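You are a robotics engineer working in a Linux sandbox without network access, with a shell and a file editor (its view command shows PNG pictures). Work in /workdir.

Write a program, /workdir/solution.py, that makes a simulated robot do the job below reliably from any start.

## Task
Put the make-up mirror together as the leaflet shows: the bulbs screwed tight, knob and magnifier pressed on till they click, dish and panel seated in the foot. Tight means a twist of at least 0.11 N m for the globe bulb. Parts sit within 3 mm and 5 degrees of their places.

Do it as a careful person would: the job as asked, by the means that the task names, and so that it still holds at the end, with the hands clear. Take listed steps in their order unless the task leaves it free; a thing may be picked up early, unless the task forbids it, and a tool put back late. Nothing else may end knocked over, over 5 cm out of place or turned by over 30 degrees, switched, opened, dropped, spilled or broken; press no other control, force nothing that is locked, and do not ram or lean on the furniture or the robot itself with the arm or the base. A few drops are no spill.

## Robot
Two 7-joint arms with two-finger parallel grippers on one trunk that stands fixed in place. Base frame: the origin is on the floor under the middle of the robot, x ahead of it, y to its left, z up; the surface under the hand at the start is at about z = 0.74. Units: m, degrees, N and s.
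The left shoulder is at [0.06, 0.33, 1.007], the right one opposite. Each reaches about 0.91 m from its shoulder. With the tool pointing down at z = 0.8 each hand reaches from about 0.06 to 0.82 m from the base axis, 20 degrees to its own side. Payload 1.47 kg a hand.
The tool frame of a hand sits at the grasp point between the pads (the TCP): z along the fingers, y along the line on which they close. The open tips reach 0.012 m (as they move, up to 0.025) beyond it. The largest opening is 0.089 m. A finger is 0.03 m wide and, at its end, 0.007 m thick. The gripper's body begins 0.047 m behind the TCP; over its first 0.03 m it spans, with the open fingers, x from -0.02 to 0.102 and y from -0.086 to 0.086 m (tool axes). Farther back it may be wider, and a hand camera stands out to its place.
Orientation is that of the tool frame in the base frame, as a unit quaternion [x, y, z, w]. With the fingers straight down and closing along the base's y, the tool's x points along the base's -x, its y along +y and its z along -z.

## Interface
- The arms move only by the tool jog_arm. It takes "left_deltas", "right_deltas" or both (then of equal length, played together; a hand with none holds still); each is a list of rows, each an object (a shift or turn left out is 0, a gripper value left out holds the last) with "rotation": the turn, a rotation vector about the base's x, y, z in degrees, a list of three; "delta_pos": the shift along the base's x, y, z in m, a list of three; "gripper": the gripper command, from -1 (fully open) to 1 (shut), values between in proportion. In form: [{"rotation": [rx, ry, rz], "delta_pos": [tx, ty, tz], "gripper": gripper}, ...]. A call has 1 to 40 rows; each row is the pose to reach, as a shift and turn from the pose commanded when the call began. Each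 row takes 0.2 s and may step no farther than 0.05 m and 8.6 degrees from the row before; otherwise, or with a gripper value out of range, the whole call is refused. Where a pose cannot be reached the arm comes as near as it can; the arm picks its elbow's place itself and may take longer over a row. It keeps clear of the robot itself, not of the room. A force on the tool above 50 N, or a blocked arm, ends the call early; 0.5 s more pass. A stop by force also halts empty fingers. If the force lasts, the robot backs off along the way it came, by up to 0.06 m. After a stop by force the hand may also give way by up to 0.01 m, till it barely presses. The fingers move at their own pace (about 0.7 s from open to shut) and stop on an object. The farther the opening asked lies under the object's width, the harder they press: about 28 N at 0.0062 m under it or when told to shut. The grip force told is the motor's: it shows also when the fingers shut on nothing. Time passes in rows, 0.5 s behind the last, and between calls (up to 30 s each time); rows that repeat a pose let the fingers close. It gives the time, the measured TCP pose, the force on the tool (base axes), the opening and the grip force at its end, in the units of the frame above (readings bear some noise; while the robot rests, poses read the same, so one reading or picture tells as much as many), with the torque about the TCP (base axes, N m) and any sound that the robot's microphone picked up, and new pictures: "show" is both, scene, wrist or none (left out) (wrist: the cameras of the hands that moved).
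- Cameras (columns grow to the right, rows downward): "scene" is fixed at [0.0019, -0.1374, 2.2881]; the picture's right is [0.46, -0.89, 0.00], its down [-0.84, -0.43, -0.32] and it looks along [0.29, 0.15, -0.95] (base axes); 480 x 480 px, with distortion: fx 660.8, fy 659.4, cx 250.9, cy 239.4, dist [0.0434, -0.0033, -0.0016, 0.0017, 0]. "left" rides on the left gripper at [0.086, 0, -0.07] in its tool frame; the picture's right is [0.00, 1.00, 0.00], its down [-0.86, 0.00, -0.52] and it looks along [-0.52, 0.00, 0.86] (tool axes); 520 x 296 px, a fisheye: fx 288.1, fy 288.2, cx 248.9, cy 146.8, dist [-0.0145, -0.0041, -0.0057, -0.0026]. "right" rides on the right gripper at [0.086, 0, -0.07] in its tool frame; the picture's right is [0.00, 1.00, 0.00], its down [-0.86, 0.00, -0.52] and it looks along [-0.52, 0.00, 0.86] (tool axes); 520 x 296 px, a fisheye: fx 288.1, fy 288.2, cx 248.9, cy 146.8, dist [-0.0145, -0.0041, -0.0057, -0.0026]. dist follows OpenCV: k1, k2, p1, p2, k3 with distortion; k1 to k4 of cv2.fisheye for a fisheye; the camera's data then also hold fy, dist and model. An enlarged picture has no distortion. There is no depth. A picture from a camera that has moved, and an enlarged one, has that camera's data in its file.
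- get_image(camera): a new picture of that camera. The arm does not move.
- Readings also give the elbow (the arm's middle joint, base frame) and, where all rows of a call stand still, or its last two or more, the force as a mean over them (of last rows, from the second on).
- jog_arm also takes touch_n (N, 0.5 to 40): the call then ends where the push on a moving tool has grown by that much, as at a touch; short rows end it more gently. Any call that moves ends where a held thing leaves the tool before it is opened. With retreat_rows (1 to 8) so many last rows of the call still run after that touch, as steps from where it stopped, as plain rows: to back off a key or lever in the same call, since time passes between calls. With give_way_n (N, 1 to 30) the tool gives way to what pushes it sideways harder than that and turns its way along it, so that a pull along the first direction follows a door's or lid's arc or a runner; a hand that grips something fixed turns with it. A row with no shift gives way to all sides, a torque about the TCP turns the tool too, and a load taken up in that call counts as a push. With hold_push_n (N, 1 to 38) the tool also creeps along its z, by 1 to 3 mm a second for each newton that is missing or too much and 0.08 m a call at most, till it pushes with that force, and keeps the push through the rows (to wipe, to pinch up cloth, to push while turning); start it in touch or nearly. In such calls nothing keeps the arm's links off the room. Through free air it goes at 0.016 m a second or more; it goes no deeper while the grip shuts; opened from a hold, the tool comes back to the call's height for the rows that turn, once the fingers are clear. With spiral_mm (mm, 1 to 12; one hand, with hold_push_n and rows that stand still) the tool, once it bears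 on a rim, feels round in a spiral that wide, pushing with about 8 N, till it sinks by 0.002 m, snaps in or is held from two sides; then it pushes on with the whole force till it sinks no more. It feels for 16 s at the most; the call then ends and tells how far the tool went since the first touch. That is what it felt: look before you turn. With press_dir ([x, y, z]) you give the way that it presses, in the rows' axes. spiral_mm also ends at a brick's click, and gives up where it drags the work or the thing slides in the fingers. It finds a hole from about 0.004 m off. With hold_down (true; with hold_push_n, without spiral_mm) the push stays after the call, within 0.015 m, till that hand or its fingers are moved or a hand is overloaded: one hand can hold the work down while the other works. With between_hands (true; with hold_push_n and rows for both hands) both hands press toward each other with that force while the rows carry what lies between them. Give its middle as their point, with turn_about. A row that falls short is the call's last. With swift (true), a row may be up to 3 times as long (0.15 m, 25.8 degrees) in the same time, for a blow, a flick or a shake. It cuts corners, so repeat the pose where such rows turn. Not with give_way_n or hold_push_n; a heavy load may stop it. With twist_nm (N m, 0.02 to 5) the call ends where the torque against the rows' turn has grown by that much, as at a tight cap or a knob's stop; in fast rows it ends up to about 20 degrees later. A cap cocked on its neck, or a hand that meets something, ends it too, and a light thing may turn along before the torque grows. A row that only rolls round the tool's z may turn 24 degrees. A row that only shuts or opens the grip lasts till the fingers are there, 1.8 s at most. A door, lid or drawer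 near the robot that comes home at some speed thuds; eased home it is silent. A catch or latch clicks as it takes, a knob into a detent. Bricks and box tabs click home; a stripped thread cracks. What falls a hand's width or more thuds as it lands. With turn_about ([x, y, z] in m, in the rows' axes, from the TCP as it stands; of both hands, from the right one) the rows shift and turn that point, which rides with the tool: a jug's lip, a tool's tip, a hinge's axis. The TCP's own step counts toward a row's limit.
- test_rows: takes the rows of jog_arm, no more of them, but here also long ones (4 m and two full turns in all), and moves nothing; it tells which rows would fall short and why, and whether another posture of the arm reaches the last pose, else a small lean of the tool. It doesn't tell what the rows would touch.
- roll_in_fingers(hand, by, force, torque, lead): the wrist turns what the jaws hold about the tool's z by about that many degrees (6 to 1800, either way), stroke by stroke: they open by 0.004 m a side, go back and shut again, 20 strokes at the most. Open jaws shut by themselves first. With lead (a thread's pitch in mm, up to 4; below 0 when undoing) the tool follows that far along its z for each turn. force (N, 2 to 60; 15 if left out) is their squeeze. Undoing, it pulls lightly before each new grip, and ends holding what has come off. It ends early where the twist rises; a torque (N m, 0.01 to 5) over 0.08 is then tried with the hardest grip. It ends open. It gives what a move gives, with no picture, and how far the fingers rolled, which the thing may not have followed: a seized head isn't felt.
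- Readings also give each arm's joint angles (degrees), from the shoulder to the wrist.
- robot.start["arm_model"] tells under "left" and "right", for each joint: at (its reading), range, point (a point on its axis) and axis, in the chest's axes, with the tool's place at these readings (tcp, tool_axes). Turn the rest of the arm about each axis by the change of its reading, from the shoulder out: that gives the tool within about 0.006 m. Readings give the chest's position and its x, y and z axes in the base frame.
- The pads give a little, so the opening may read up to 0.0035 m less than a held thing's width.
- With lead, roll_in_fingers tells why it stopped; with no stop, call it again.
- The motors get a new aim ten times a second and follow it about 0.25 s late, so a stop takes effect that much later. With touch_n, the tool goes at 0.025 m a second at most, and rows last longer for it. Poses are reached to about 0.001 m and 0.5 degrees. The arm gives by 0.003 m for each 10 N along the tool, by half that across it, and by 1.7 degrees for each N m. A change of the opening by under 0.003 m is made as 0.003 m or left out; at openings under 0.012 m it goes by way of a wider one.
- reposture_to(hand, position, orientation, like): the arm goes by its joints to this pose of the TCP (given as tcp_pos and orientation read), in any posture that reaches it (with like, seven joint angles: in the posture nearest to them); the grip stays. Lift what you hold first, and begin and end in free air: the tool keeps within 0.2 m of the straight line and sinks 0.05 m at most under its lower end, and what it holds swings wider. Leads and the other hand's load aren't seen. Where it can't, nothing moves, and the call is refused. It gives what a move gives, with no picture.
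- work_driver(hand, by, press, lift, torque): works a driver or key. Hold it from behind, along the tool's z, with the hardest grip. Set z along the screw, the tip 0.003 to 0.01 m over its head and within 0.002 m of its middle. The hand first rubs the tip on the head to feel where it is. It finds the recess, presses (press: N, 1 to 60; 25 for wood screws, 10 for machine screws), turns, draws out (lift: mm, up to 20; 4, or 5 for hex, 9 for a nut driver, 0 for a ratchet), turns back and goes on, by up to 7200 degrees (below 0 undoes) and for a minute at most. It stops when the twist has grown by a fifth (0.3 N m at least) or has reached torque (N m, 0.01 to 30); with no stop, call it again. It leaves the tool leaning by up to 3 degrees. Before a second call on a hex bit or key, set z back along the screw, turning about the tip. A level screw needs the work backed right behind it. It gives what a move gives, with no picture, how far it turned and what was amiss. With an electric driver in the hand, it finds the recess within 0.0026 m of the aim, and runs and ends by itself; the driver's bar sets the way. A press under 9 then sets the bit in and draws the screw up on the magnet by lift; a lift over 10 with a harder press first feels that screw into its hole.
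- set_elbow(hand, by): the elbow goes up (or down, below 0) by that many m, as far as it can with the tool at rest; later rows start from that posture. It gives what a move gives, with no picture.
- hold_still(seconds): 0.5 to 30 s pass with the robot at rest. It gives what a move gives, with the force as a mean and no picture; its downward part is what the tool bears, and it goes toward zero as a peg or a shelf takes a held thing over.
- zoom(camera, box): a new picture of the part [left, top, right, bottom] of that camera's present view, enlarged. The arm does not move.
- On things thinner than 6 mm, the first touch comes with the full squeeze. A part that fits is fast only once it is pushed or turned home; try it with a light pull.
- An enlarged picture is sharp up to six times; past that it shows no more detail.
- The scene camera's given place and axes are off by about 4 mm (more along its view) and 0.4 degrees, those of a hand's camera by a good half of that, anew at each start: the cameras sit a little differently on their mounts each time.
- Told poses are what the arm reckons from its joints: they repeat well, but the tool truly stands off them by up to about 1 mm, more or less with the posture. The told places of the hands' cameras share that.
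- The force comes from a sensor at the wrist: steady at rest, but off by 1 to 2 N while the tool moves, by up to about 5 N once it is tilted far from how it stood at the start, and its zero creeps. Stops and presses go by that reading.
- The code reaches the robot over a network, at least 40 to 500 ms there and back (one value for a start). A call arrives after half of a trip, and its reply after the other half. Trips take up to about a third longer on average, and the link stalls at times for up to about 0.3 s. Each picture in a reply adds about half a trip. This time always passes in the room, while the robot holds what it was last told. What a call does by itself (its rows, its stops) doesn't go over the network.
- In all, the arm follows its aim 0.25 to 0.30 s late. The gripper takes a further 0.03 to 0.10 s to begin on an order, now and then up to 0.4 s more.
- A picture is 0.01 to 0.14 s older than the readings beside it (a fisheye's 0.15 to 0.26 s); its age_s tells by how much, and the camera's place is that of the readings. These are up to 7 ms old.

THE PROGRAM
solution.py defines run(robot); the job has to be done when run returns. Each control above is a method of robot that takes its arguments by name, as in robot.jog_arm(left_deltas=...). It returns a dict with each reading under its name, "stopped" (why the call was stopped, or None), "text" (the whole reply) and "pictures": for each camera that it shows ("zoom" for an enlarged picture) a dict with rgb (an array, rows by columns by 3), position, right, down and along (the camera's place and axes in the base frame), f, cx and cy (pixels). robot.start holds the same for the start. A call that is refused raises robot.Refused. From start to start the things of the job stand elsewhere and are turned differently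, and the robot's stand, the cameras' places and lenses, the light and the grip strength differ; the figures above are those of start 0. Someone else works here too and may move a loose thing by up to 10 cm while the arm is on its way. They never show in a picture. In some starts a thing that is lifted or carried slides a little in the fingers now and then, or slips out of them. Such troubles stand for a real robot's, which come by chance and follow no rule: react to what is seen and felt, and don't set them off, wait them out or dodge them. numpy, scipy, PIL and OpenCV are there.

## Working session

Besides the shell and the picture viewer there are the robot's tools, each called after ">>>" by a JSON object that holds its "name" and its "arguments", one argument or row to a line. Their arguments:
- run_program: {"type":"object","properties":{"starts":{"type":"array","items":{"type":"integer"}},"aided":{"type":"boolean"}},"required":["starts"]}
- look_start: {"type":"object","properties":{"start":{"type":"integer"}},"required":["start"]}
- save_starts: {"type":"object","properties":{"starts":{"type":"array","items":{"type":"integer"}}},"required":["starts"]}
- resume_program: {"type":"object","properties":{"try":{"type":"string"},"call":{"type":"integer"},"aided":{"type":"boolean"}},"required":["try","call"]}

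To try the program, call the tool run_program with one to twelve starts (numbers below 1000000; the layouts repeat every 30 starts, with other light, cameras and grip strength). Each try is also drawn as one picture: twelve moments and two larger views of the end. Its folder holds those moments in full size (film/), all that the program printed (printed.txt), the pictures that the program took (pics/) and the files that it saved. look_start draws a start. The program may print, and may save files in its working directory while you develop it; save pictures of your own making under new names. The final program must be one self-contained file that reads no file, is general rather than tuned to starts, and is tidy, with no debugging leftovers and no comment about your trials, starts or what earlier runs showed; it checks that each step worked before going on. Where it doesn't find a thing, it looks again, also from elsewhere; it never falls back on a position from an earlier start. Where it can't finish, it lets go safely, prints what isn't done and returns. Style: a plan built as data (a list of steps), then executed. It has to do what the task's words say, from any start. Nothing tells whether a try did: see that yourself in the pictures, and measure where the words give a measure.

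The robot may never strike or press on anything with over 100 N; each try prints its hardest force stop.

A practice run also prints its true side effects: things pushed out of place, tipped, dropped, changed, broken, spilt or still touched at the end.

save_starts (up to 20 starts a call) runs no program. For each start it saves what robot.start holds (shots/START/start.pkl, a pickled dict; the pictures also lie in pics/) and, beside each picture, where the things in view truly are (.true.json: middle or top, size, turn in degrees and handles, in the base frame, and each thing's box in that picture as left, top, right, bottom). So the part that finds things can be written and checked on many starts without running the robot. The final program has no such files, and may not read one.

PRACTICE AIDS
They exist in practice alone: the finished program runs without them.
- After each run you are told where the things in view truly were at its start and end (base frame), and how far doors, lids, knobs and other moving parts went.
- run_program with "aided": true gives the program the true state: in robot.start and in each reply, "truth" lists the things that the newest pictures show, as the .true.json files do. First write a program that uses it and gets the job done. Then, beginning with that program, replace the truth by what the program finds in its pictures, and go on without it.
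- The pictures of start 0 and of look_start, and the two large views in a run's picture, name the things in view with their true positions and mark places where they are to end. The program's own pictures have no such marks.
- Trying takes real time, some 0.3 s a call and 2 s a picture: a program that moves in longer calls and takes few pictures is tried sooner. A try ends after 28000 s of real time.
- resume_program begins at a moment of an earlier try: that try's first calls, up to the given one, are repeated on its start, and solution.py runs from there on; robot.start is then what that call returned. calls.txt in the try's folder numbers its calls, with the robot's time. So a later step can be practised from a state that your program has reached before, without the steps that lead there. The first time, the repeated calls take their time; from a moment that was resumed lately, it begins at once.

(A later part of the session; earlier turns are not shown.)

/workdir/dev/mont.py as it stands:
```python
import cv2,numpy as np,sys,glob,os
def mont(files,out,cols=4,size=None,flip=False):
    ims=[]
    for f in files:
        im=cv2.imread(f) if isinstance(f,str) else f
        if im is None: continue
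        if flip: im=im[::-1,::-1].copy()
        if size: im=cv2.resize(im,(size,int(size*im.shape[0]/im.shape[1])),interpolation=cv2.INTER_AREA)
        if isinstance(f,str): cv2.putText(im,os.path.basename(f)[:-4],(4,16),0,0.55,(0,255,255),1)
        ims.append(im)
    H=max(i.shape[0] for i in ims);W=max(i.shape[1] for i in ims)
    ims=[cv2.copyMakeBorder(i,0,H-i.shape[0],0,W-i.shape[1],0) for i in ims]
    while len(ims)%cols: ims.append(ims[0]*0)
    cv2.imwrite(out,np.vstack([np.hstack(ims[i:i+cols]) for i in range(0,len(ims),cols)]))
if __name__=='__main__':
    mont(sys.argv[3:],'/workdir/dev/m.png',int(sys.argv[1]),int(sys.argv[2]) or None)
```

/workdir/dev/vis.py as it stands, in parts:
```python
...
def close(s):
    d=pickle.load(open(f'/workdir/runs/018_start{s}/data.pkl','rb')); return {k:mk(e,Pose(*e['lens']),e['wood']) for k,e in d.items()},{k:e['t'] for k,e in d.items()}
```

View /workdir/start0/pics/000_scene.png

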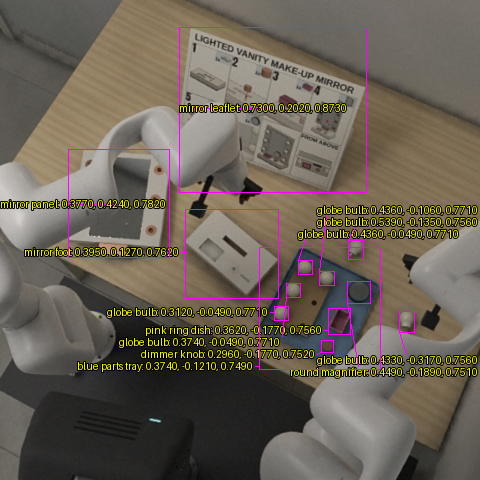

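```bash
cd /workdir; cat dev/base.py; for f in dev/m?.py; do echo "#### $f"; cat $f; done; cat dev/lay.py dev/show.py; ls runs/015_start0 runs/018_start1
```

```text
import numpy as np, cv2, pickle, time
from scipy.spatial.transform import Rotation as Rot
def rot(axis,deg): return Rot.from_rotvec(np.radians(deg)*np.asarray(axis,float)/np.linalg.norm(axis)).as_matrix()
DOWN=np.diag([-1.,1,-1])
def down(yaw=0): return rot([0,0,1],yaw)@DOWN
class R:
    def __init__(s,robot):
        s.r=robot; s.last=robot.start; s.n=0
        s.cmd={h:s.pose(h) for h in('left','right')}; st=pickle.load(open('/workdir/shots/0/start.pkl','rb')) if 'arm_model' not in robot.start else robot.start; s.K={h:Kin(st,h) for h in s.cmd}
    def pose(s,h): return np.array(s.last[h+'_tcp_pos']),Rot.from_quat(s.last[h+'_orientation']).as_matrix()
    def call(s,name,**k):
        r=getattr(s.r,name)(**k)
        if 'left_tcp_pos' in r:
            s.last=r
            ex=[l[:230] for l in r['text'].split('\n') if not l.startswith(('left_','right_','chest','clock','stops so')) and 'allow a turn' not in l and 'as much as was asked' not in l]
            if ex: print('   >>',name,ex)
        return r
    def move(s,h,p,Rm=None,grip=None,step=0.04,astep=8,**k):
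        p0,R0=s.cmd[h]; p=np.array(p,float)
        if Rm is None: Rm=R0
        rv=Rot.from_matrix(Rm@R0.T).as_rotvec(degrees=True); d=p-p0
        n=int(max(1,np.ceil(np.linalg.norm(d)/step),np.ceil(np.linalg.norm(rv)/astep)))
        rows=[{'delta_pos':list(d*i/n),'rotation':list(rv*i/n)} for i in range(1,n+1)]
        if grip is not None:
            for r in rows:r['gripper']=grip
        r=s.call('jog_arm',**{h+'_deltas':rows},**k)
        s.cmd[h]=(p,Rm) if not r['stopped'] else s.pose(h)
        if r['stopped'] or np.linalg.norm(s.pose(h)[0]-p)>0.02: rep(s,h,'MOVE %s'%np.round(p,4))
        return r
    def save(s,name,pic):
        cv2.imwrite(name+'.png',pic['rgb'][:,:,::-1]); pickle.dump(pic,open(name+'.pkl','wb'))
    def shot(s,h,name):
        r=s.call('get_image',camera=h); s.save(name,r['pictures'][h]); return r
    def zoom(s,h,box,name):
        r=s.call('zoom',camera=h,box=[int(b) for b in box]); s.save(name,r['pictures']['zoom']); return r
CAM=np.array([0.086,0,-0.07])
def look_pose(target,dist,Rm):
    along=Rm@np.array([-0.516,0,0.8565])
    return np.array(target)-dist*along-Rm@CAM
def project(pic,P):
    P=np.atleast_2d(P)-pic['position']
    x,y,z=P@pic['right'],P@pic['down'],P@pic['along']
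    if pic.get('model')=='fisheye':
        r=np.hypot(x,y); t=np.arctan2(r,z); k=pic['dist']
        td=t*(1+k[0]*t**2+k[1]*t**4+k[2]*t**6+k[3]*t**8); s=td/np.maximum(r,1e-9)
        return np.c_[pic['cx']+pic['f']*x*s,pic['cy']+pic['fy']*y*s]
    return np.c_[pic['cx']+pic['f']*x/z,pic['cy']+pic['f']*y/z]
def zoom_on(a,h,pt,rad,name):
    p,Rm=a.pose(h)
    pic=dict(f=288.1,cx=248.9,cy=146.8,fy=288.2,dist=[-0.0145,-0.0041,-0.0057,-0.0026],model='fisheye'); pic.update(position=p+Rm@CAM,right=Rm@[0,1,0],down=Rm@[-0.8565,0,-0.516],along=Rm@[-0.516,0,0.8565])
    u=project(pic,pt)[0]; w=rad/np.linalg.norm(pt-pic['position'])*pic['f']
    return a.zoom(h,[max(0,u[0]-w),max(0,u[1]-w),min(520,u[0]+w),min(296,u[1]+w)],name)
def tilt(az,t,roll=0):
    return rot([0,0,1],az)@rot([0,1,0],-t)@DOWN@rot([0,0,1],roll)
#### dev/m1.py
exec(open('/workdir/dev/meas.py').read())
pics=[load(f'/workdir/runs/004_start0/{n}{i}') for n in('foot','slot') for i in range(6)]
def foot(p,pic):
    return place(rect(0,0,p['w'],p['h'],0)+rect(p['sx'],p['sy'],p['sw'],p['sh'],0)+rect(p['rx'],p['ry'],p['rw'],p['rh'],0),p['x'],p['y'],p['z'],p['yaw'])
par=dict(C0,x=.395,y=.127,z=.774,yaw=np.radians(-104),w=.2,h=.114,sx=0,sy=.014,sw=.072,sh=.013,rx=-.036,ry=-.03,rw=.054,rh=.036)
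par=fit(pics,foot,par,fixed=['w'],rngs=(.004,.003,.0015,.001,.0007))
for pic in pics:
    print(pic['age_s'],end=' ')
    import io,contextlib
    with contextlib.redirect_stdout(io.StringIO()): q=fit([pic],foot,par,fixed=[k for k in par if k not in('x','y','yaw')],rngs=(.003,.0015,.001))
    print(np.round([q['x'],q['y'],np.degrees(q['yaw'])],4))
pics=[load(f'/workdir/runs/005_start0/{n}{i}') for n in('panel','peg') for i in range(5)]
def panel(p,pic):
    L=rect(0,0,p['w'],p['h'],0,20)+rect(0,p['gy'],p['gw'],p['gh'],0,20)
    for sx in(-1,1):
        for k in range(3): L+=circ(sx*p['sx'],p['sy']+k*p['sp'],p['sz'],p['sr'],12)
    return place(L,p['x'],p['y'],p['z'],p['yaw'])
par=dict(C0,x=.390,y=.4293,z=.786,yaw=np.radians(-68),w=.22,h=.24,gy=0,gw=.124,gh=.212,sx=.086,sy=-.08,sp=.08,sz=.0005,sr=.013)
par=fit(pics,panel,par,fixed=['w'],rngs=(.005,.004,.003,.0015,.001,.0007),draw='/workdir/dev/m.png')
for pic in pics:
    print(pic['age_s'],end=' ')
    with contextlib.redirect_stdout(io.StringIO()): q=fit([pic],panel,par,fixed=[k for k in par if k not in('x','y','yaw')],rngs=(.003,.0015,.001))
    print(np.round([q['x'],q['y'],np.degrees(q['yaw'])],4),pic['position'],pic['along'])
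#### dev/m2.py
exec(open('/workdir/dev/meas.py').read())
pics=[load(f'/workdir/runs/005_start0/{n}{i}') for n in('panel','peg') for i in range(5)]
def panel(p,pic):
    L=rect(0,0,p['w'],p['h'],0,20)+rect(0,p['gy'],p['gw'],p['gh'],0,20)
    for sx in(-1,1):
        for k in range(3): L+=circ(sx*p['sx'],p['sy']+k*p['sp'],p['sz'],p['sr'],12)
    return place(L,p['x'],p['y'],p['z'],p['yaw'])
par=dict(C0,x=.390,y=.4293,z=.786,yaw=np.radians(-68),w=.22,h=.238,gy=0,gw=.124,gh=.21,sx=.086,sy=-.082,sp=.082,sz=.0005,sr=.013)
par=fit(pics,panel,par,rngs=(.007,.005,.004,.003,.0015,.001,.0007),draw='/workdir/dev/m.png')
#### dev/m3.py
exec(open('/workdir/dev/meas.py').read())
from mont import mont
c=np.array([.0013,0,.008,.0024,-.0037,.0054])
def ortho(pic,o,ex,ey,xr,yr,res,c,grid=0.01):
    xs=np.arange(xr[0],xr[1],res); ys=np.arange(yr[0],yr[1],res)
    X,Y=np.meshgrid(xs,ys); P=o+X[...,None]*ex+Y[...,None]*ey
    u=proj(pic,P.reshape(-1,3),c).reshape(*X.shape,2).astype(np.float32)
    im=cv2.remap(pic['rgb'],u[...,0],u[...,1],cv2.INTER_CUBIC)[:,:,::-1].copy()
    im=(255*(im/255.)**.6).astype(np.uint8)
    for v in np.arange(np.ceil(xr[0]/grid),xr[1]/grid):
        x=int(round((v*grid-xr[0])/res)); im[:,min(x,im.shape[1]-1)]=im[:,min(x,im.shape[1]-1)]*.6+np.array([0,100,0])
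        if v%2==0: cv2.putText(im,'%d'%round(v*grid*1000),(x-10,12),0,.35,(0,255,255),1)
    for v in np.arange(np.ceil(yr[0]/grid),yr[1]/grid):
        y=int(round((v*grid-yr[0])/res)); im[min(y,im.shape[0]-1)]=im[min(y,im.shape[0]-1)]*.6+np.array([0,100,0])
        if v%2==0: cv2.putText(im,'%d'%round(v*grid*1000),(0,y+4),0,.35,(0,255,255),1)
    return im
if __name__=='__main__':
  ims=[]
  for n,ax in(('-1_-90',1),('0.25_-90',1),('0.25_180',0)):
    p,Rm=load('/workdir/runs/005_start0/grippose'+n)
    ims.append(ortho(load('/workdir/runs/005_start0/grip'+n),p,Rm[:,ax],-Rm[:,2],(-.13,.13),(-.04,.3),.0004,c))
  mont(ims,'/workdir/dev/m.png',3)
#### dev/m4.py
exec(open('/workdir/dev/m3.py').read().split("if __name__")[0])
ims=[]
for n,ax in(('-1_-90',1),('0.25_-90',1),('1_-90',1),('0.25_180',0)):
    p,Rm=load('/workdir/runs/005_start0/grippose'+n)
    ims.append(ortho(load('/workdir/runs/005_start0/gripz'+n),p,Rm[:,ax],-Rm[:,2],(-.095,.095) if ax else (-.07,.12),(-.03,.12),.0002,c))
mont(ims,'/workdir/dev/m.png',2)
#### dev/m5.py
exec(open('/workdir/dev/m3.py').read().split("if __name__")[0])
pics=[load(f'/workdir/runs/005_start0/{n}{i}') for n in('panel','peg','tab','sock') for i in range(5)]
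def panel(p,pic):
    L=rect(0,0,p['w'],p['h'],0,20)+rect(0,p['gy'],p['gw'],p['gh'],0,20)
    for sx in(-1,1):
        for k in range(3): L+=circ(sx*p['sx'],p['sy']+k*p['sp'],p['sz'],p['sr'],16)
    return place(L,p['x'],p['y'],p['z'],p['yaw'])
par=dict(zip(C0,c),x=.3905,y=.4287,z=.788,yaw=np.radians(-67.9),w=.22,h=.24,gy=0,gw=.124,gh=.212,sx=.086,sy=-.08,sp=.08,sz=.0,sr=.013)
par=fit(pics,panel,par,fixed=('w',),rngs=(.002,.0015,.001,.0007))
cc=np.array([par['c%d'%i] for i in range(6)]); Rp=rot([0,0,1],np.degrees(par['yaw'])); o=np.array([par['x'],par['y'],par['z']])
ims=[ortho(pics[5+i],o,Rp[:,0],Rp[:,1],(.01,.05),(-.095,-.055),.0001,cc,.005) for i in range(5)]
ims+=[ortho(pics[10+i],o-[0,0,.003],Rp[:,0],Rp[:,1],(-.04,.04),(-.16,-.08),.0002,cc,.005) for i in range(5)]
ims+=[ortho(pics[15+i],o,Rp[:,0],Rp[:,1],(.066,.106),(-.02,.02),.0001,cc,.005) for i in range(5)]
for i in range(5): print(Rp.T@(pics[i]['position']-o))
mont(ims,'/workdir/dev/m.png',5)
#### dev/m6.py
exec(open('/workdir/dev/m3.py').read().split("if __name__")[0])
pics=[load(f'/workdir/runs/005_start0/{n}{i}') for n in('tray','hole','dish','mag','knob') for i in range(4)]
def tray(p,pic):
    L=circ(p['hx'],p['hy'],p['hz'],p['hr'],16)+circ(p['hx']-p['hp'],p['hy'],p['hz'],p['hr'],16)
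    L+=circ(p['mx'],p['my'],.758,.026,24)+rect(p['dx'],p['dy'],.052,.034,.768,8)+circ(p['kx'],p['ky'],.761,.0125,16)
    return cat(L)
par=dict(C0,hx=.374,hy=-.106,hz=.758,hr=.006,hp=.062,mx=.449,my=-.189,dx=.362,dy=-.177,kx=.296,ky=-.177)
par=fit(pics,tray,par,rngs=(.004,.003,.002,.0015,.001,.0007),prior={'c0':.003,'c1':.003,'c2':.005,'c3':.004,'c4':.004,'c5':.004})
cc=np.array([par['c%d'%i] for i in range(6)]); X,Y,Z=np.eye(3)
ims=[ortho(pics[i],np.array([.374,-.121,par['hz']]),X,Y,(-.125,.125),(-.125,.125),.0005,cc,.01) for i in range(4)]
for n,o,az in(('b1',[.539,-.135,.7565],175),('b2',[.433,-.317,.7565],-161)):
  for i in range(4):
    pic=load(f'/workdir/runs/005_start0/{n}{i}'); o=np.array(o); ax=rot(Z,az)@X; v=o-pic['position']; ey=np.cross(v,ax); ey/=np.linalg.norm(ey)
    print(n,i,np.degrees(np.arccos(v@ax/np.linalg.norm(v))))
    ims.append(ortho(pic,o,ax,ey,(-.03,.03),(-.03,.03),.00012,cc,.005))
mont(ims,'/workdir/dev/m.png',4)
import json,glob,pickle,numpy as np,cv2
def things(s):
    T={}
    for f in glob.glob('/workdir/shots/%d/pics/*.true.json'%s):
        for t in json.load(open(f))['things']: T[(t['name'],tuple(t['centre']))]=t
    return list(T.values())
if __name__=='__main__':
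  ims=[]
  for s in range(20):
    im=np.full((440,330,3),255,np.uint8); sc=380
    px=lambda p:(int((0.6-p[1])*sc*1.0*330/440),int((1.0-p[0])*sc*330/440))
    for t in things(s):
        c=t['centre'];w,h=t['size'][:2];a=np.radians(t['yaw']);R=np.array([[np.cos(a),-np.sin(a)],[np.sin(a),np.cos(a)]])
        if 'bulb' in t['name']:
            cv2.circle(im,px(c),4,(0,0,255) if t['tilt']>5 else (0,150,0),-1)
            continue
        P=np.array([[-w,-h],[w,-h],[w,h],[-w,h]])/2@R.T+c[:2]
        cv2.polylines(im,[np.array([px(p) for p in P])],True,(0,0,0),1)
        if 'foot' in t['name']: cv2.line(im,px(c),px(c[:2]+R@[0,-.07]),(255,0,0),2)
    cv2.circle(im,px((.06,.33)),16,(99,99,99),1);cv2.circle(im,px((.06,-.33)),16,(99,99,99),1)
    cv2.putText(im,str(s),(5,20),0,.7,(0,0,0),2); ims.append(im[:290])
    T={t['name']:t for t in things(s)}
    print(s,*['%s %s %d'%(k.split()[-1],T[k]['centre'][:2],T[k]['yaw']) for k in ('mirror foot','blue parts tray','foam mirror rest','mirror leaflet') if k in T])
  cv2.imwrite('/workdir/dev/m.png',np.vstack([np.hstack(ims[i:i+5]) for i in range(0,20,5)]))
  st=pickle.load(open('/workdir/shots/0/start.pkl','rb'))
  for h in('left','right'): print(st['arm_model'][h])
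import pickle,sys,glob,cv2,numpy as np
from mont import mont
def data(s): return pickle.load(open(sorted(glob.glob(f'/workdir/runs/01[67]_start{s}/data.pkl'))[-1],'rb'))
if __name__=='__main__':
    d=data(0); print({k:v['picture']['rgb'].shape for k,v in d.items()}); print({k:v for k,v in d['right_fingera1']['picture'].items() if k!='rgb'})
    ims=[]
    for s in map(int,sys.argv[1:]):
        d=data(s); ims+=[d[k]['picture']['rgb'][...,::-1].copy() for k in('right_0','right_1','right_2','left_0','left_1')]+[np.zeros((296,520,3),np.uint8)]
    mont(ims,'m.png',3,flip=True)
runs/015_start0:
calls.txt
film
film.png
pics
printed.txt
solution.py

runs/018_start1:
calls.txt
data.pkl
film
film.png
pics
printed.txt
solution.py
```

View /workdir/dev/leaf.png

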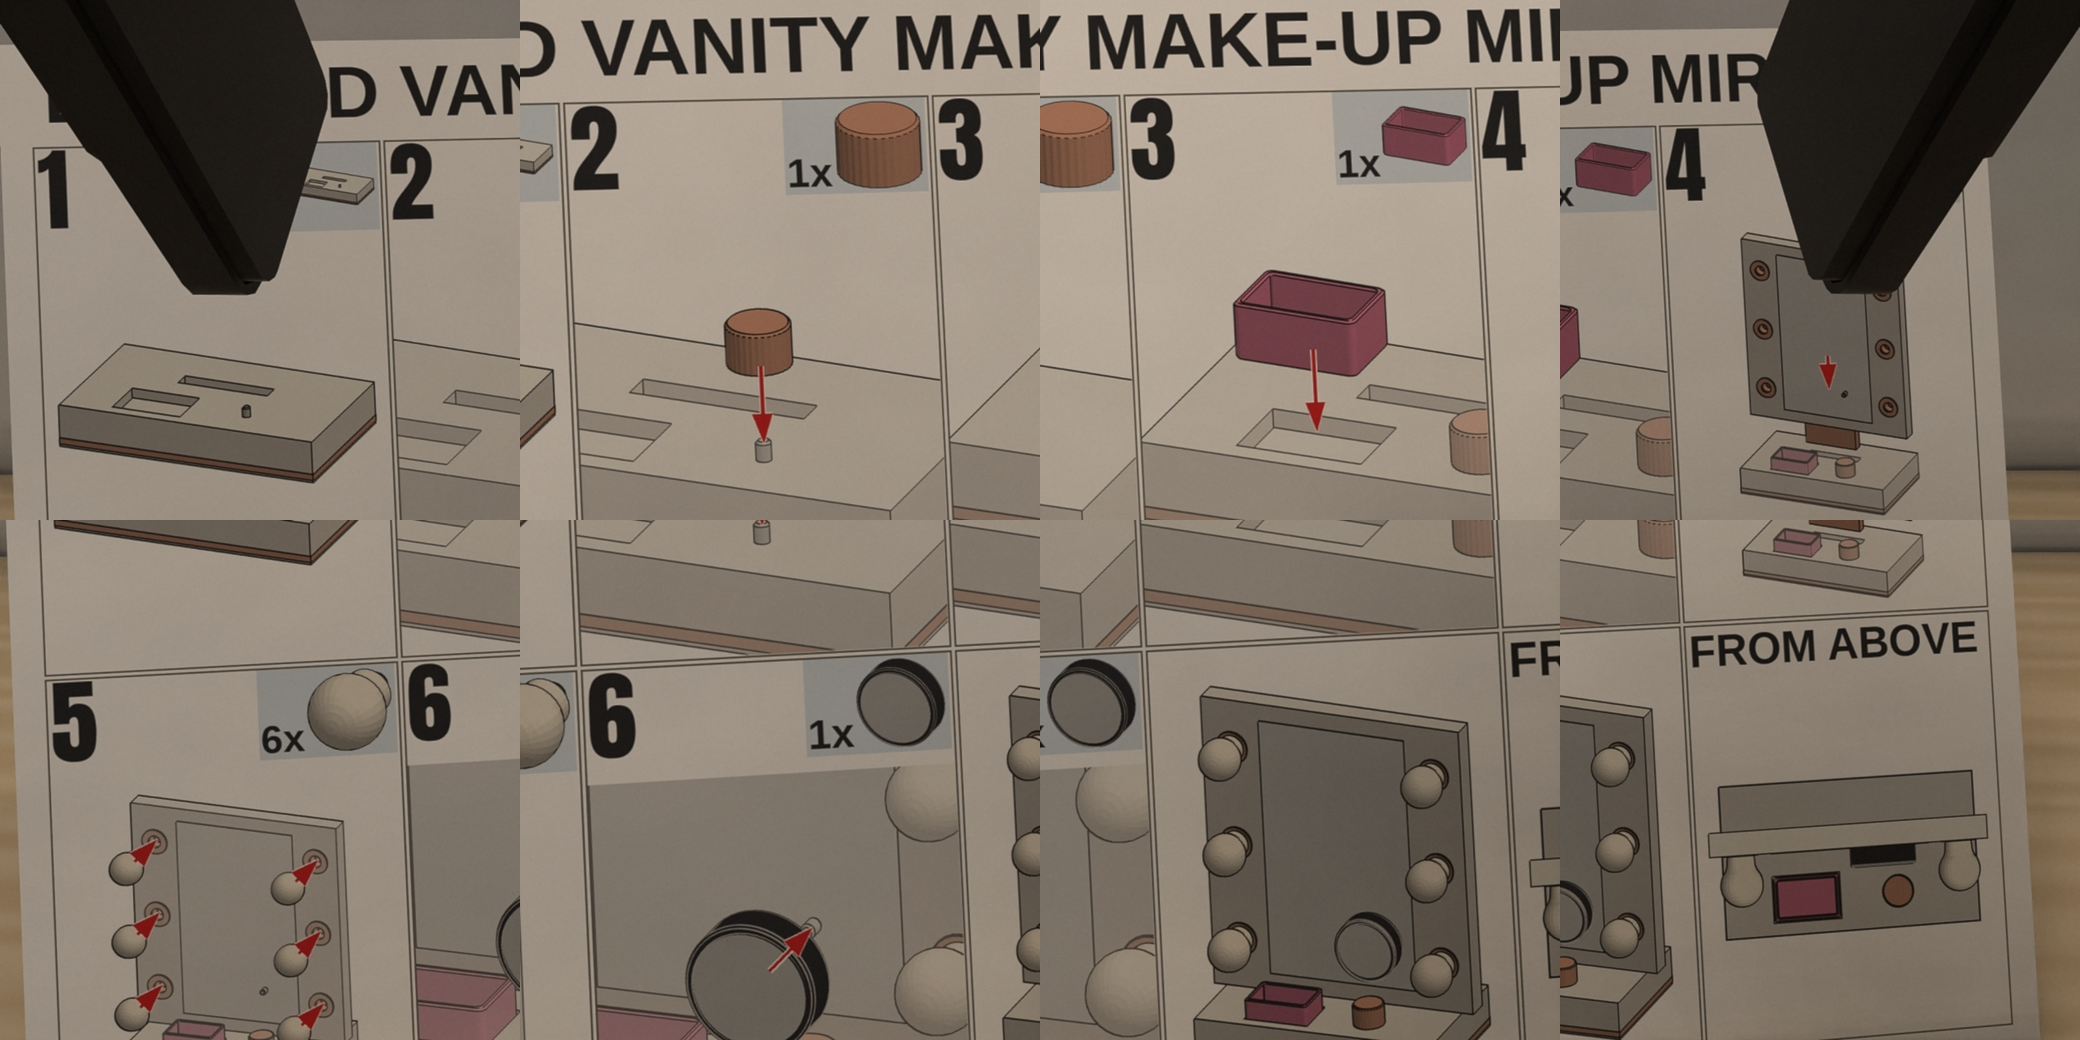

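```bash
cd /workdir; for r in 006 007 008 009 010 011 012 013 014 015; do echo "#### $r"; sed -n '/^def run/,$p' runs/${r}_start0/solution.py | cut -c1-260; done | head -190
```

```text
#### 006
def run(robot):
    a=R(robot); h='right'
    Rf=rot([0,0,1],-103.6); F=np.array([0.3952,0.1265,0.774])
    goto(a,'left',[0.4,0.5,1.05],tilt(180,0))
    # knob
    Rm=tilt(180,0)
    goto(a,h,[0.296,-0.177,0.86],Rm); grip(a,h,0.045)
    a.move(h,[0.296,-0.177,0.7745]); zoom_on(a,h,np.array([0.296,-0.177,0.755]),0.04,'k0'); grip(a,h,0)
    a.move(h,[0.296,-0.177,0.86]); zoom_on(a,h,a.pose(h)[0]-[0,0,.02],0.04,'k1')
    S=F+Rf@[0.036,-0.030,0]
    goto(a,h,S+[0,0,0.1],Rm); a.move(h,S+[0,0,0.046]); a.call('hold_still',seconds=.5); rep(a,h,'above')
    zoom_on(a,h,a.pose(h)[0]-[0,0,.03],0.04,'k2')
    a.move(h,S+[0,0,0.026],step=.002,touch_n=3); rep(a,h,'touch')
    for i in range(14):
        a.move(h,a.cmd[h][0]-[0,0,.001]); rep(a,h,'push')
        if abs(a.last[h+'_wrist_force'][2])>36: break
    zoom_on(a,h,a.pose(h)[0]-[0,0,.02],0.04,'k3')
    a.move(h,a.cmd[h][0]+[0,0,.008]);rep(a,h,'back')
    grip(a,h,0.045); a.move(h,S+[0,0,0.1]); truth(a,'knob')
    # dish
    D=np.array([0.362,-0.177,0.756])
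    goto(a,h,D+[0,0,0.1],Rm); grip(a,h,0.055); a.move(h,D+[0,0,0.026]); grip(a,h,0)
    a.move(h,D+[0,0,0.1]); zoom_on(a,h,a.pose(h)[0]-[0,0,.02],0.05,'d1')
    S=F+Rf@[-0.036,-0.030,0]; Rd=tilt(-103.6,0)
    goto(a,h,S+[0,0,0.1],Rd); a.move(h,S+[0,0,0.045]); zoom_on(a,h,a.pose(h)[0]-[0,0,.03],0.05,'d2')
    a.move(h,S+[0,0,0.02],step=.002,touch_n=4); rep(a,h,'touch')
    grip(a,h,0.045); a.move(h,S+[0,0,0.1]); truth(a,'dish'); zoom_on(a,h,S,0.08,'d3')
    # foot
    S=F+Rf@[0,-0.0247,0]
    grip(a,h,0.07)
    S=F+Rf@[0,0.0387,0]
    grip(a,h,0.043); a.move(h,S+[0,0,0.06]); a.move(h,S+[0,0,tip(.04)-0.009],step=.004,touch_n=5); rep(a,h,'inslot')
    grip(a,h,0); a.call('hold_still',seconds=.5); rep(a,h,'held')
    for i in range(3):
        a.move(h,a.cmd[h][0]+[0.005,0,0],step=.001); rep(a,h,'drag')
    for i in range(3):
        a.move(h,a.cmd[h][0],rot([0,0,1],3)@a.cmd[h][1],astep=1); rep(a,h,'twist')
    for i in range(5):
        a.move(h,a.cmd[h][0]+[0,0,0.004]); a.call('hold_still',seconds=.5); rep(a,h,'lift')
    truth(a,'foot')
    a.move(h,a.cmd[h][0]-[0,0,0.02]); grip(a,h,0.043); a.move(h,a.cmd[h][0]+[0,0,0.15]); truth(a,'foot')
#### 007
def run(robot):
    a=R(robot); h='right'
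    Rf=rot([0,0,1],-103.6); F=np.array([0.3952,0.1265,0.774])
    goto(a,'left',[0.4,0.5,1.05],tilt(180,0))
    Rm=tilt(180,0)
    goto(a,h,[0.296,-0.177,0.86],Rm); grip(a,h,0.045)
    a.move(h,[0.296,-0.177,0.7745]); grip(a,h,0)
    a.move(h,[0.296,-0.177,0.86])
    S=F+Rf@[0.036,-0.030,0]
    goto(a,h,S+[0,0,0.1],Rm); a.move(h,S+[0,0,0.046])
    a.move(h,S+[0,0,0.026],step=.002,touch_n=5)
    for f in (18,24,28,32,35,38):
        a.call('jog_arm',right_deltas=[{}]*8,hold_push_n=f); rep(a,h,'push %d'%f)
        if 'click' in a.last['text']: break
    a.cmd[h]=a.pose(h)
    grip(a,h,0.045); a.move(h,S+[0,0,0.1]); truth(a,'knob')
    # foot to the work place
    Rd=tilt(-103.6,0); S=F+Rf@[0,0.0387,0]
    goto(a,h,S+[0,0,0.1],Rd);grip(a,h,0.043); a.move(h,S+[0,0,0.04]); a.move(h,S+[0,0,0.0185],step=.004,touch_n=5)
    grip(a,h,0); a.move(h,S+[0,0,0.034],step=.005)
    F=np.array([0.47,0.12,0.774]);Rf=rot([0,0,1],-90); S=F+Rf@[0,0.0387,0]
    a.move(h,S+[0,0,0.034],tilt(-90,0),step=.015,astep=4); a.move(h,S+[0,0,0.017],step=.004); rep(a,h,'down'); grip(a,h,0.043); a.move(h,S+[0,0,0.1]); truth(a,'foot')
    goto(a,h,[0.4,-0.2,1.0],tilt(180,0))
    # panel
    h='left'; P=np.array([0.3905,0.4287,0.778]); Rp=rot([0,0,1],-67.9)
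    al=np.radians(30); Rm=Rp@frame([np.cos(al),0,-np.sin(al)],[0,1,0])
    E=P+Rp@[-0.11,0.04,0]
    p=E+[0,0,0.009]
    goto(a,h,p-0.08*Rm[:,2]+[0,0,.08],Rm); grip(a,h,0.04)
    a.move(h,p-0.04*Rm[:,2]); a.shot(h,'p0')
    a.move(h,p,step=.005,touch_n=4); rep(a,h,'in'); a.shot(h,'p1'); a.call('get_image',camera='scene')
    al=np.radians(12); Rm=Rp@frame([np.cos(al),0,-np.sin(al)],[0,1,0])
    a.move(h,E+[0,0,0.04],Rm,step=.005,astep=3); rep(a,h,'hook'); a.shot(h,'p2');truth(a,'panel')
    grip(a,h,0); a.shot(h,'p3');truth(a,'panel')
    Rm=Rp@frame([1,0,0],[0,1,0])
    a.move(h,E+[0,0,0.08],Rm,step=.005,astep=3); a.call('hold_still',seconds=1); rep(a,h,'lift');truth(a,'panel')
    a.move(h,E+[0,0,0.2],step=.02); truth(a,'panel')
    for k in (30,60,90):
        a.move(h,E+[0,0,0.25],rot(Rm[:,2],-k)@Rm,astep=5); a.call('hold_still',seconds=2); rep(a,h,'roll'); truth(a,'panel')
    a.call('hold_still',seconds=20); rep(a,h,'wait'); truth(a,'panel'); a.shot(h,'p4')
#### 008
def run(robot):
    a=R(robot); h='right'
    S=np.array([0.441,0.084,0.795])
    goto(a,h,S+[0,0,0.1],tilt(180,0)); grip(a,h,0)
    a.move(h,S+[0,0,0.032]); a.move(h,S+[0,0,0.02],step=.002,touch_n=3)
    for f in (18,24,28,32,35,38):
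        a.call('jog_arm',right_deltas=[{}]*8,hold_push_n=f); rep(a,h,'push %d'%f)
        if 'click' in a.last['text']: break
    a.cmd[h]=a.pose(h); a.move(h,S+[0,0,0.1]); truth(a,'knob'); grip(a,h,0.06)
    Rm=tilt(60,25)
    goto(a,h,look_pose([0.48,0.12,0.79],0.3,Rm),Rm); zoom_on(a,h,S,0.03,'knob')
    h='left'
    t=[t for t in truth(a,'panel') if 'panel' in t['name']][0]
    p,Rm=a.pose(h)
    Rp=rot([0,0,1],-67.9)@rot([1,0,0],90)
    tabw=np.array(t['centre'])+Rp@[0,-0.134,-0.0035]; tab=Rm.T@(tabw-p); print('tab in tool',tab)
    Rm=rot([0,0,1],-90+67.9)@Rm
    slot=np.array([0.471+0.014,0.12,0.774])
    a.move(h,slot+[0,0,0.12]-Rm@tab,Rm,step=.02,astep=3); rep(a,h,'over'); print(a.last['left_joint angles'])
    a.move(h,slot+[0,0,0.006]-Rm@tab,step=.02); truth(a,'panel'); zoom_on(a,'right',slot,0.06,'tab0'); zoom_on(a,'right',slot+[0,0,.03],0.13,'tab1')
    a.move(h,slot+[0,0,-0.034]-Rm@tab,step=.002,touch_n=4); rep(a,h,'in'); truth(a,'panel'); zoom_on(a,'right',slot,0.06,'tab2')
#### 009
def run(robot):
    a=R(robot); h='left'
    p,Rm=a.pose(h); Rp=rot([0,0,1],-67.9); Rm=Rp@frame([1,0,0],[0,1,0]); a.cmd[h]=(p,Rm)
    a.move(h,p+[0,0,0.03],rot(Rm[:,2],90)@Rm,astep=6); print(a.last['left_joint angles'])
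    Rm=rot([0,0,1],-90+67.9)@a.cmd[h][1]; a.move(h,[0.484,0.12+0.116,1.03],Rm,step=.03,astep=5); print(a.last['left_joint angles'])
    Rr=tilt(20,50,180)
    slot=np.array([0.471+0.014,0.12,0.774])
    goto(a,'right',look_pose(slot+[0,0,.03],0.3,Rr),Rr)
    t=[t for t in truth(a,'panel') if 'panel' in t['name']][0]
    tabw=np.array(t['centre'])+[0.0035,0,-0.134]; tab=tabw-a.cmd[h][0]; print('tab from tool',tab)
    a.move(h,slot+[0,0,0.006]-tab,step=.02); a.call('hold_still',seconds=.5); rep(a,h,'over'); truth(a,'panel'); zoom_on(a,'right',slot,0.06,'tab0'); zoom_on(a,'right',slot+[0,0,.03],0.13,'tab1')
    a.move(h,slot+[0,0,-0.034]-tab,step=.002,touch_n=4); rep(a,h,'in'); truth(a,'panel'); zoom_on(a,'right',slot,0.06,'tab2')
#### 010
def run(robot):
    a=R(robot)
    h='left'; P=np.array([0.3905,0.4287,0.770]); Rp=rot([0,0,1],-67.9)
    W=0.054; D=0.035
    def pose(E,al,w,dz=0):
        al=np.radians(al); Rm=Rp@frame([np.cos(al),0,-np.sin(al)],[0,1,0]); up=Rm[:,1]*np.sign(Rm[2,1])
        return E+up*(w/2+dz)+Rm[:,2]*(D-tip(w)),Rm
    E=P+Rp@[-0.11,0.04,0]
    p,Rm=pose(E,35,W,-0.001)
    goto(a,h,p-0.08*Rm[:,2]+[0,0,.06],Rm); grip(a,h,W)
    a.move(h,p-0.05*Rm[:,2]); 
    a.move(h,p,step=.005,touch_n=4); rep(a,h,'in'); a.shot(h,'p1')
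    piv=P+Rp@[0.07,0.04,0]
    Eat=lambda t:piv+Rp@[-.18*np.cos(np.radians(t)),0,.18*np.sin(np.radians(t))]
    for t,al in((3,33),(6,27),(9,21),(13,15)):
        a.move(h,*pose(Eat(t),al,W),step=.005,astep=3); rep(a,h,'hook')
    truth(a,'panel'); a.shot(h,'p2')
    for w in (0.044,0.034,0.024):
        a.move(h,*pose(Eat(13),15,w),grip=G(w),step=.002); rep(a,h,'close')
    a.move(h,*pose(Eat(13),15,0.018),grip=G(0),step=.002); grip(a,h,0)
    a.shot(h,'p3');truth(a,'panel')
    p,Rm=pose(E+[0,0,0.07],0,0.018)
    a.move(h,p,Rm,step=.005,astep=3); rep(a,h,'lift');truth(a,'panel')
    a.move(h,p+[0,0,0.13],step=.02)
    a.move(h,p+[0,0,0.16],rot(Rm[:,2],90)@Rm,astep=6); rep(a,h,'up'); truth(a,'panel')
    Rm=rot([0,0,1],-90+67.9)@a.cmd[h][1]; a.move(h,[0.484,0.12+0.10,1.0],Rm,step=.03,astep=5); rep(a,h,'over')
    Rr=tilt(45,50,0)
    slot=np.array([0.471+0.014,0.12,0.774])
    goto(a,'right',look_pose(slot+[0,0,.03],0.3,Rr),Rr)
    t=[t for t in truth(a,'panel') if 'panel' in t['name']][0]
    tabw=np.array(t['centre'])+[0.0035,0,-0.134]; tab=tabw-a.cmd[h][0]; print('tab from tool',tab)
    a.move(h,slot+[0,0,0.006]-tab,step=.02); a.call('hold_still',seconds=.5); rep(a,h,'over'); truth(a,'panel'); zoom_on(a,'right',slot,0.06,'tab0'); zoom_on(a,'right',slot+[0,0,.03],0.13,'tab1')
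    a.move(h,slot+[0.02,0,0.001]-tab,step=.02)
    for i in range(12):
        a.move(h,a.cmd[h][0]-[0,0,.0015]); rep(a,h,'press')
    truth(a,'panel')
#### 011
def run(robot):
    a=R(robot); h='left'
    p,Rm=a.pose(h)
    a.move(h,p+[0,0,-0.04],step=.002,touch_n=6); rep(a,h,'in'); truth(a,'panel')
    if a.pose(h)[0][2]>p[2]-0.03:
        a.call('jog_arm',left_deltas=[{}]*3,hold_push_n=10,spiral_mm=3,press_dir=[0,0,-1]); rep(a,h,'spiral'); truth(a,'panel')
        a.cmd[h]=a.pose(h)
    grip(a,h,0.04); truth(a,'panel')
    a.move(h,a.cmd[h][0]+[0,0.06,0.0]); a.move(h,a.cmd[h][0]+[0,0.0,0.14])
    Rt=frame([0,0,-1],[0,1,0])
    goto(a,h,[0.485,0.12,1.08],Rt); a.move(h,[0.485,0.12,1.004]); grip(a,h,0); truth(a,'panel')
    h='right'
    gq(a,h,[0.312,-0.049,0.9],tilt(180,0),[10,-10,30,150,10,60,30]); grip(a,h,0.05)
    a.move(h,[0.312,-0.049,0.7945]); grip(a,h,0); a.move(h,[0.312,-0.049,0.87]); zoom_on(a,h,a.pose(h)[0]-[0,0,.03],0.03,'b0')
    S=np.array([0.476,0.12-0.086,0.894]); Rm=frame([1,0,0],[0,0,1])
    gq(a,h,S-[0.12,0,0],Rm,[39,27,30,135,-116,92,155])
    a.move(h,S-[0.0475+0.015,0,0]); a.call('hold_still',seconds=.5); rep(a,h,'front'); zoom_on(a,h,S-[.01,0,0],0.04,'b1'); truth(a,'')
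#### 012
def run(robot):
    a=R(robot); h='right'
    S=np.array([0.476,0.12-0.086,0.8955]); Rm=frame([1,0,0],[0,0,1])
    a.move(h,S-[0.0475+0.005,0,0],rot([1,0,0],-120)@Rm); a.call('hold_still',seconds=.5); rep(a,h,'front'); zoom_on(a,h,S,0.04,'b1')
    a.move(h,S-[0.0475-0.015,0,0],step=.002,touch_n=3); rep(a,h,'touch'); tb(a,S); zoom_on(a,h,S,0.04,'b2')
    for k in range(4):
        for i in range(4):
            a.call('jog_arm',right_deltas=[{'rotation':[8*j,0,0]} for j in range(1,5)]+[{'rotation':[32,0,0]}]*2,hold_push_n=5,twist_nm=0.1); rep(a,h,'turn')
        tb(a,S)
        a.cmd[h]=a.pose(h); grip(a,h,0.042); tb(a,S); zoom_on(a,h,S,0.04,'b3%d'%k)
        a.move(h,a.cmd[h][0],rot([1,0,0],-120)@Rm); grip(a,h,0)
#### 013
def run(robot):
    a=R(robot); h='right'
    S=np.array([0.476,0.12-0.086,0.8955]); Rm=frame([1,0,0],[0,0,1])
    grip(a,h,0.042); a.move(h,[0.436,0.034,0.896]); grip(a,h,0)
```

```bash
cd /workdir/dev; python3 lay.py | head -20 | cut -c1-200
```

```text
0 foot [0.395, 0.127] -104 tray [0.374, -0.121] -90 rest [0.39, 0.43] -68 leaflet [0.73, 0.202] -85
1 foot [0.459, 0.134] 82 tray [0.454, -0.129] -82 rest [0.395, 0.408] -76 leaflet [0.791, 0.174] -93
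2 foot [0.415, 0.155] 173 tray [0.383, -0.11] -93 rest [0.439, 0.37] -92 leaflet [0.715, 0.177] -96
3 foot [0.46, 0.117] -131 tray [0.498, -0.125] -90 leaflet [0.82, 0.099] -98
4 foot [0.463, 0.131] -73 tray [0.448, -0.125] -90 rest [0.437, 0.403] -108 leaflet [0.764, 0.072] -80
5 foot [0.482, -0.005] 20 tray [0.498, -0.225] -90 rest [0.515, 0.266] -73 leaflet [0.834, -0.016] -103
6 foot [0.464, 0.086] 30 tray [0.448, -0.175] -90 rest [0.446, 0.341] -103 leaflet [0.758, 0.055] -83
7 foot [0.612, 0.186] 2 tray [0.541, -0.109] -86 rest [0.522, 0.397] -96
8 foot [0.392, 0.128] -132 tray [0.398, -0.125] -90 rest [0.438, 0.434] -76 leaflet [0.722, 0.193] -83
9 foot [0.369, 0.09] -85 tray [0.398, -0.175] -90 leaflet [0.708, 0.012] -83
10 foot [0.476, 0.074] 153 tray [0.498, -0.175] -90
11 foot [0.489, 0.15] 24 tray [0.498, -0.125] -90 rest [0.456, 0.395] -85
12 foot [0.549, 0.16] 159 tray [0.536, -0.117] -89
13 foot [0.428, 0.143] 173 tray [0.386, -0.112] -88 leaflet [0.711, 0.129] -88
14 foot [0.53, 0.122] -46 tray [0.548, -0.125] -90
15 foot [0.362, 0.183] 7 tray [0.388, -0.114] -87 rest [0.385, 0.411] -87 leaflet [0.697, 0.173] -89
16 foot [0.449, 0.044] 12 tray [0.398, -0.175] -90 leaflet [0.745, 0.048] -80
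17 foot [0.481, 0.143] 44 tray [0.434, -0.139] -95 rest [0.437, 0.412] -85 leaflet [0.779, 0.065] -79
18 foot [0.543, 0.098] -157 tray [0.542, -0.167] -91
19 foot [0.42, 0.052] 10 tray [0.437, -0.164] -86 rest [0.456, 0.313] -86
```

```bash
cd /workdir; for r in 013 014 015; do echo "#### $r"; sed -n '/^def run/,$p' runs/${r}_start0/solution.py | cut -c1-260; done; grep -v ">>" runs/015_start0/printed.txt | cut -c1-170 | head -40; grep ">>" runs/01[1-5]_start0/printed.txt runs/008_start0/printed.txt | cut -d: -f2- | sort | uniq | cut -c1-330 | awk 'NR%3==0' | head -20
```

```text
#### 013
def run(robot):
    a=R(robot); h='right'
    S=np.array([0.476,0.12-0.086,0.8955]); Rm=frame([1,0,0],[0,0,1])
    grip(a,h,0.042); a.move(h,[0.436,0.034,0.896]); grip(a,h,0)
    hot=0
    for k in range(5):
        for i in range(12):
            a.call('jog_arm',right_deltas=[{'rotation':[10,0,0],'delta_pos':[0.00007,0,0]}]*2); r=a.last; print(k,i,r['right_torque'],r['right_wrist_force'],r['right_joint angles'][6],r['right_width'])
            hot+=r['right_torque'][0]<-0.1
        tb(a,S)
        a.cmd[h]=a.pose(h); grip(a,h,0.042); zoom_on(a,h,S,0.04,'b3%d'%k)
        if hot>14: break
        a.move(h,a.cmd[h][0],rot([1,0,0],-120)@Rm); grip(a,h,0)
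#### 014
def run(robot):
    a=R(robot); h='right'
    S=np.array([0.476,0.12-0.086,0.896]); R0=frame([1,0,0],[0,0,1]); X=np.array([1.,0,0])
    def F(tag): r=a.last; print('  ',tag,r['right_tcp_pos'],r['right_wrist_force'],r['right_torque'][0],'STOP' if r['stopped'] else '')
    for roll,off,tl in ((-120,0,0),(-240,0,0),(-60,0,0),(-120,.002,0),(-120,.004,0),(-120,0,6),(-120,0,12)):
        print('trial',roll,off,tl)
        Rt=rot([0,0,1],tl); Rm=Rt@rot(X,roll)@R0
        T=S+[0,0,off]; tcp=lambda d:T+d*X-Rm[:,2]*0.0475
        a.move(h,tcp(-0.008),Rm)
        a.move(h,tcp(0.012),step=.002,touch_n=3); F('touch')
        p=a.cmd[h][0]+0.002*X
        ang=0
        for d in (0,15,30,45):
            a.move(h,p); 
            ang+=d; a.move(h,p,Rt@rot(X,roll+ang)@R0); F('push %d'%ang)
            a.move(h,p-0.005*X); F('pull')
            if a.last['right_wrist_force'][0]>2.5: break
        a.move(h,p-0.002*X); a.move(h,p-0.002*X,Rt@rot(X,roll-20)@R0); a.move(h,p-0.005*X); F('undone')
        if a.last['right_wrist_force'][0]>2.5:
            a.move(h,p-0.004*X,Rt@rot(X,roll-80)@R0); F('undone more')
        a.move(h,p-0.015*X,touch_n=8); F('out'); 
#### 015
def run(robot):
    room=Room0(); L,R=Arm(robot,'left',room),Arm(robot,'right',room); L.other,R.other=R,L
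    out={}
    def keep(n,v): out[n]=dict(picture=v.picture,p=v.tool.p,R=v.tool.R,w=v.opening)
    def fingers(a,tag):
        a.rest()
        f=finger_points(a.opening)[:50]
        for s in (1,-1): keep(f'{a.side}_finger{tag}{s}',a.view(a.pose(f*[1,s,1])))
    for a,views in ((R,[(.28,-.2,8),(.52,-.2,0),(.33,.08,12)]),(L,[(.33,.36,8),(.42,.25,35)])):
        for i,(x,y,t) in enumerate(views):
            if i==0 and a is L: R.travel(camera_at([.35,-.25,1.16],-Z,X))
            if i==2: L.travel(camera_at([.3,.45,1.16],-Z,X))
            a.travel(camera_at([x,y,1.16],heading(0,t-90),X)); a.rest()
            keep(f'{a.side}_{i}',a.view())
            print(a.side,i,np.degrees(a.q).round())
            if i==0:
                fingers(a,'a'); a.open(0.033); fingers(a,'b'); a.open(0); print('force',robot.hold_still(seconds=.5)[a.side+'_finger_force']); a.open(1)
    pickle.dump(out,open('data.pkl','wb'))
Traceback (most recent call last):
  File "solution.py", line 509, in run
    a.travel(camera_at([x,y,1.16],heading(0,t-90),X)); a.rest()
    ~~~~~~~~^^^^^^^^^^^^^^^^^^^^^^^^^^^^^^^^^^^^^^^^^
  File "solution.py", line 449, in travel
    raise Trouble(f"the {self.side} arm was stopped: {reply['stopped']}")
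<run_path>.Trouble: the right arm was stopped: stopped (right hand): the arm was blocked (forearm on something outside); the commanded pose is now the measured one
```

View /workdir/dev/m.png

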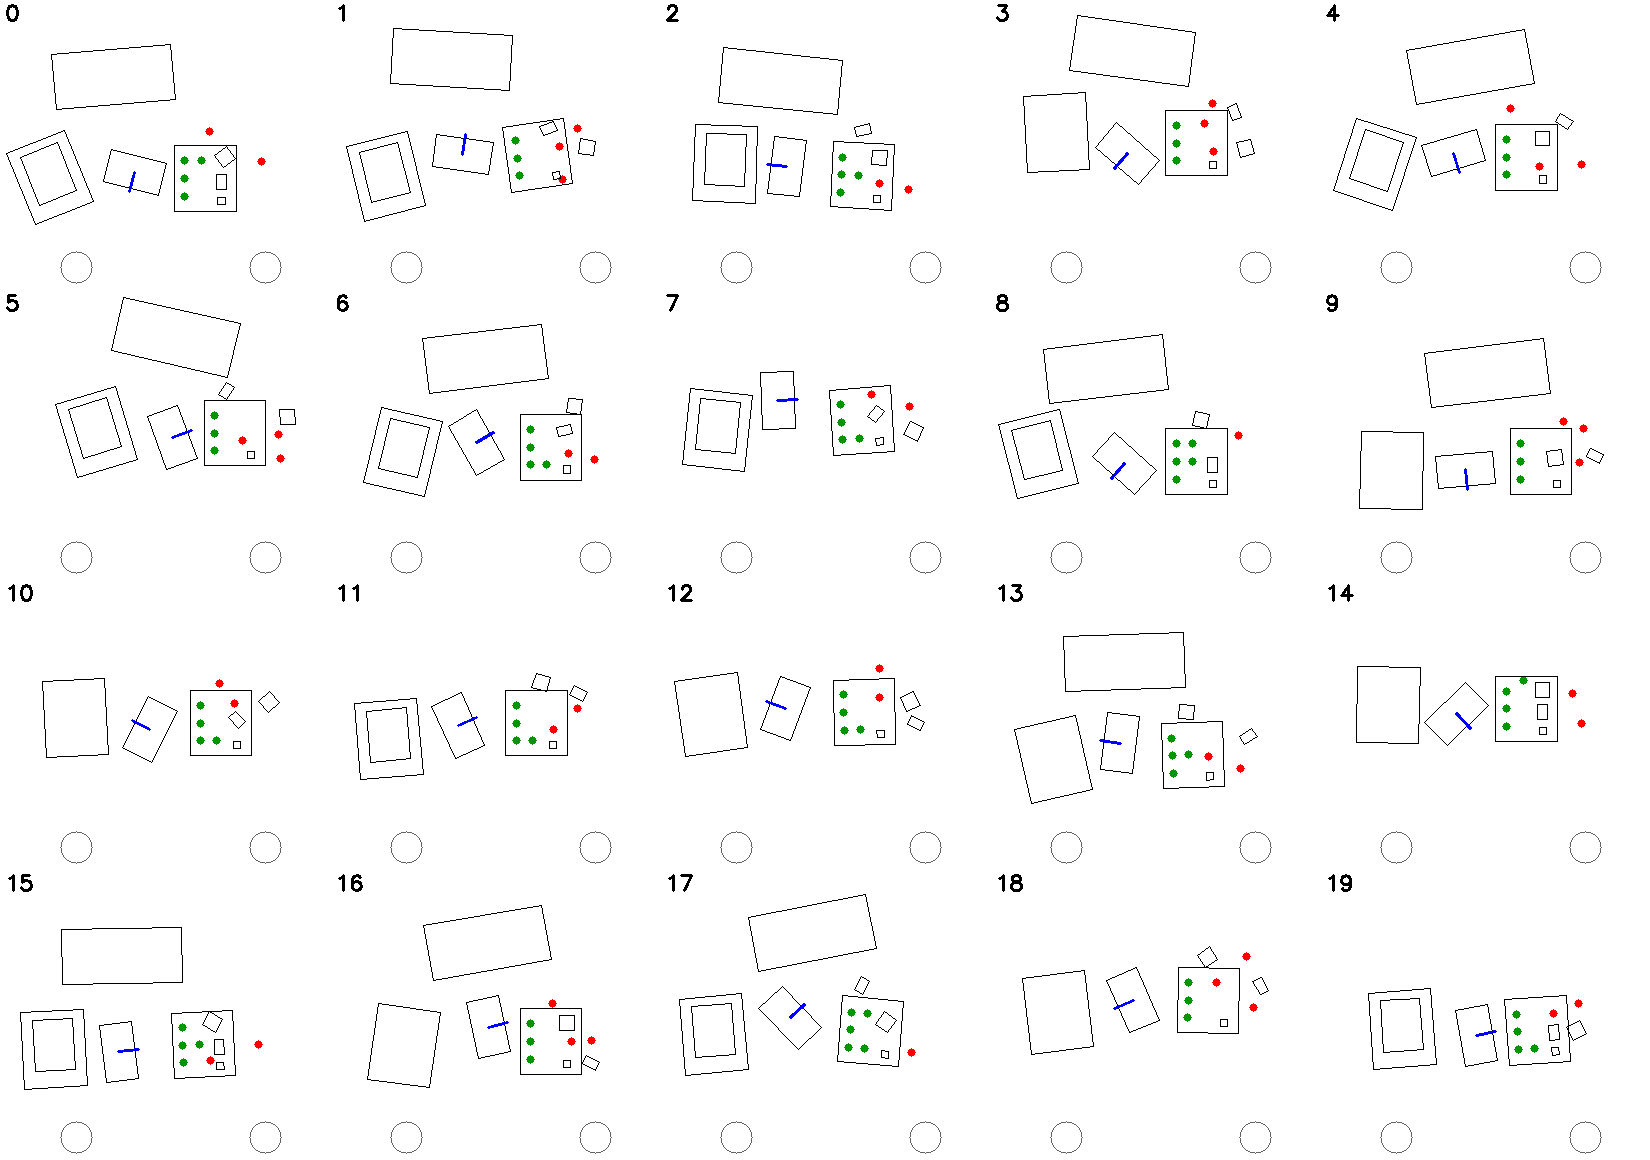

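```bash
cd /workdir; cat runs/0{06,07,08,10,11,12,13,14}_start0/printed.txt | grep ">>" | sed 's/[0-9][0-9.]*/N/g' | sort | uniq -c | sort -rn | cut -c1-420 | head -16; head -c 2600 runs/014_start0/printed.txt; head -5 runs/018_start1/calls.txt | cut -c1-200
```

```text
1 1.4 s reposture_to
2 2.5 s hold_still
3 2.5 s get_image
4 3.7 s jog_arm
5 4.8 s hold_still
```

```bash
cd /workdir/dev; cat > t4.py <<'E'
from vis import *
ims=[]
for s in (1,5,9,14):
    V,T=close(s)
    for k in V:
        if k.startswith('bulb') or k=='standing':
            im=(255*(V[k].rgb[...,::-1]/255)**.7).astype(np.uint8); im=cv2.resize(im,(220,220)); cv2.putText(im,'%d %s %d'%(s,k,T[k]['tilt']),(3,14),0,.45,(0,255,255),1); ims.append(im)
mont(ims,'m.png',7)
E
python3 t4.py
```

```text
(no output)
```

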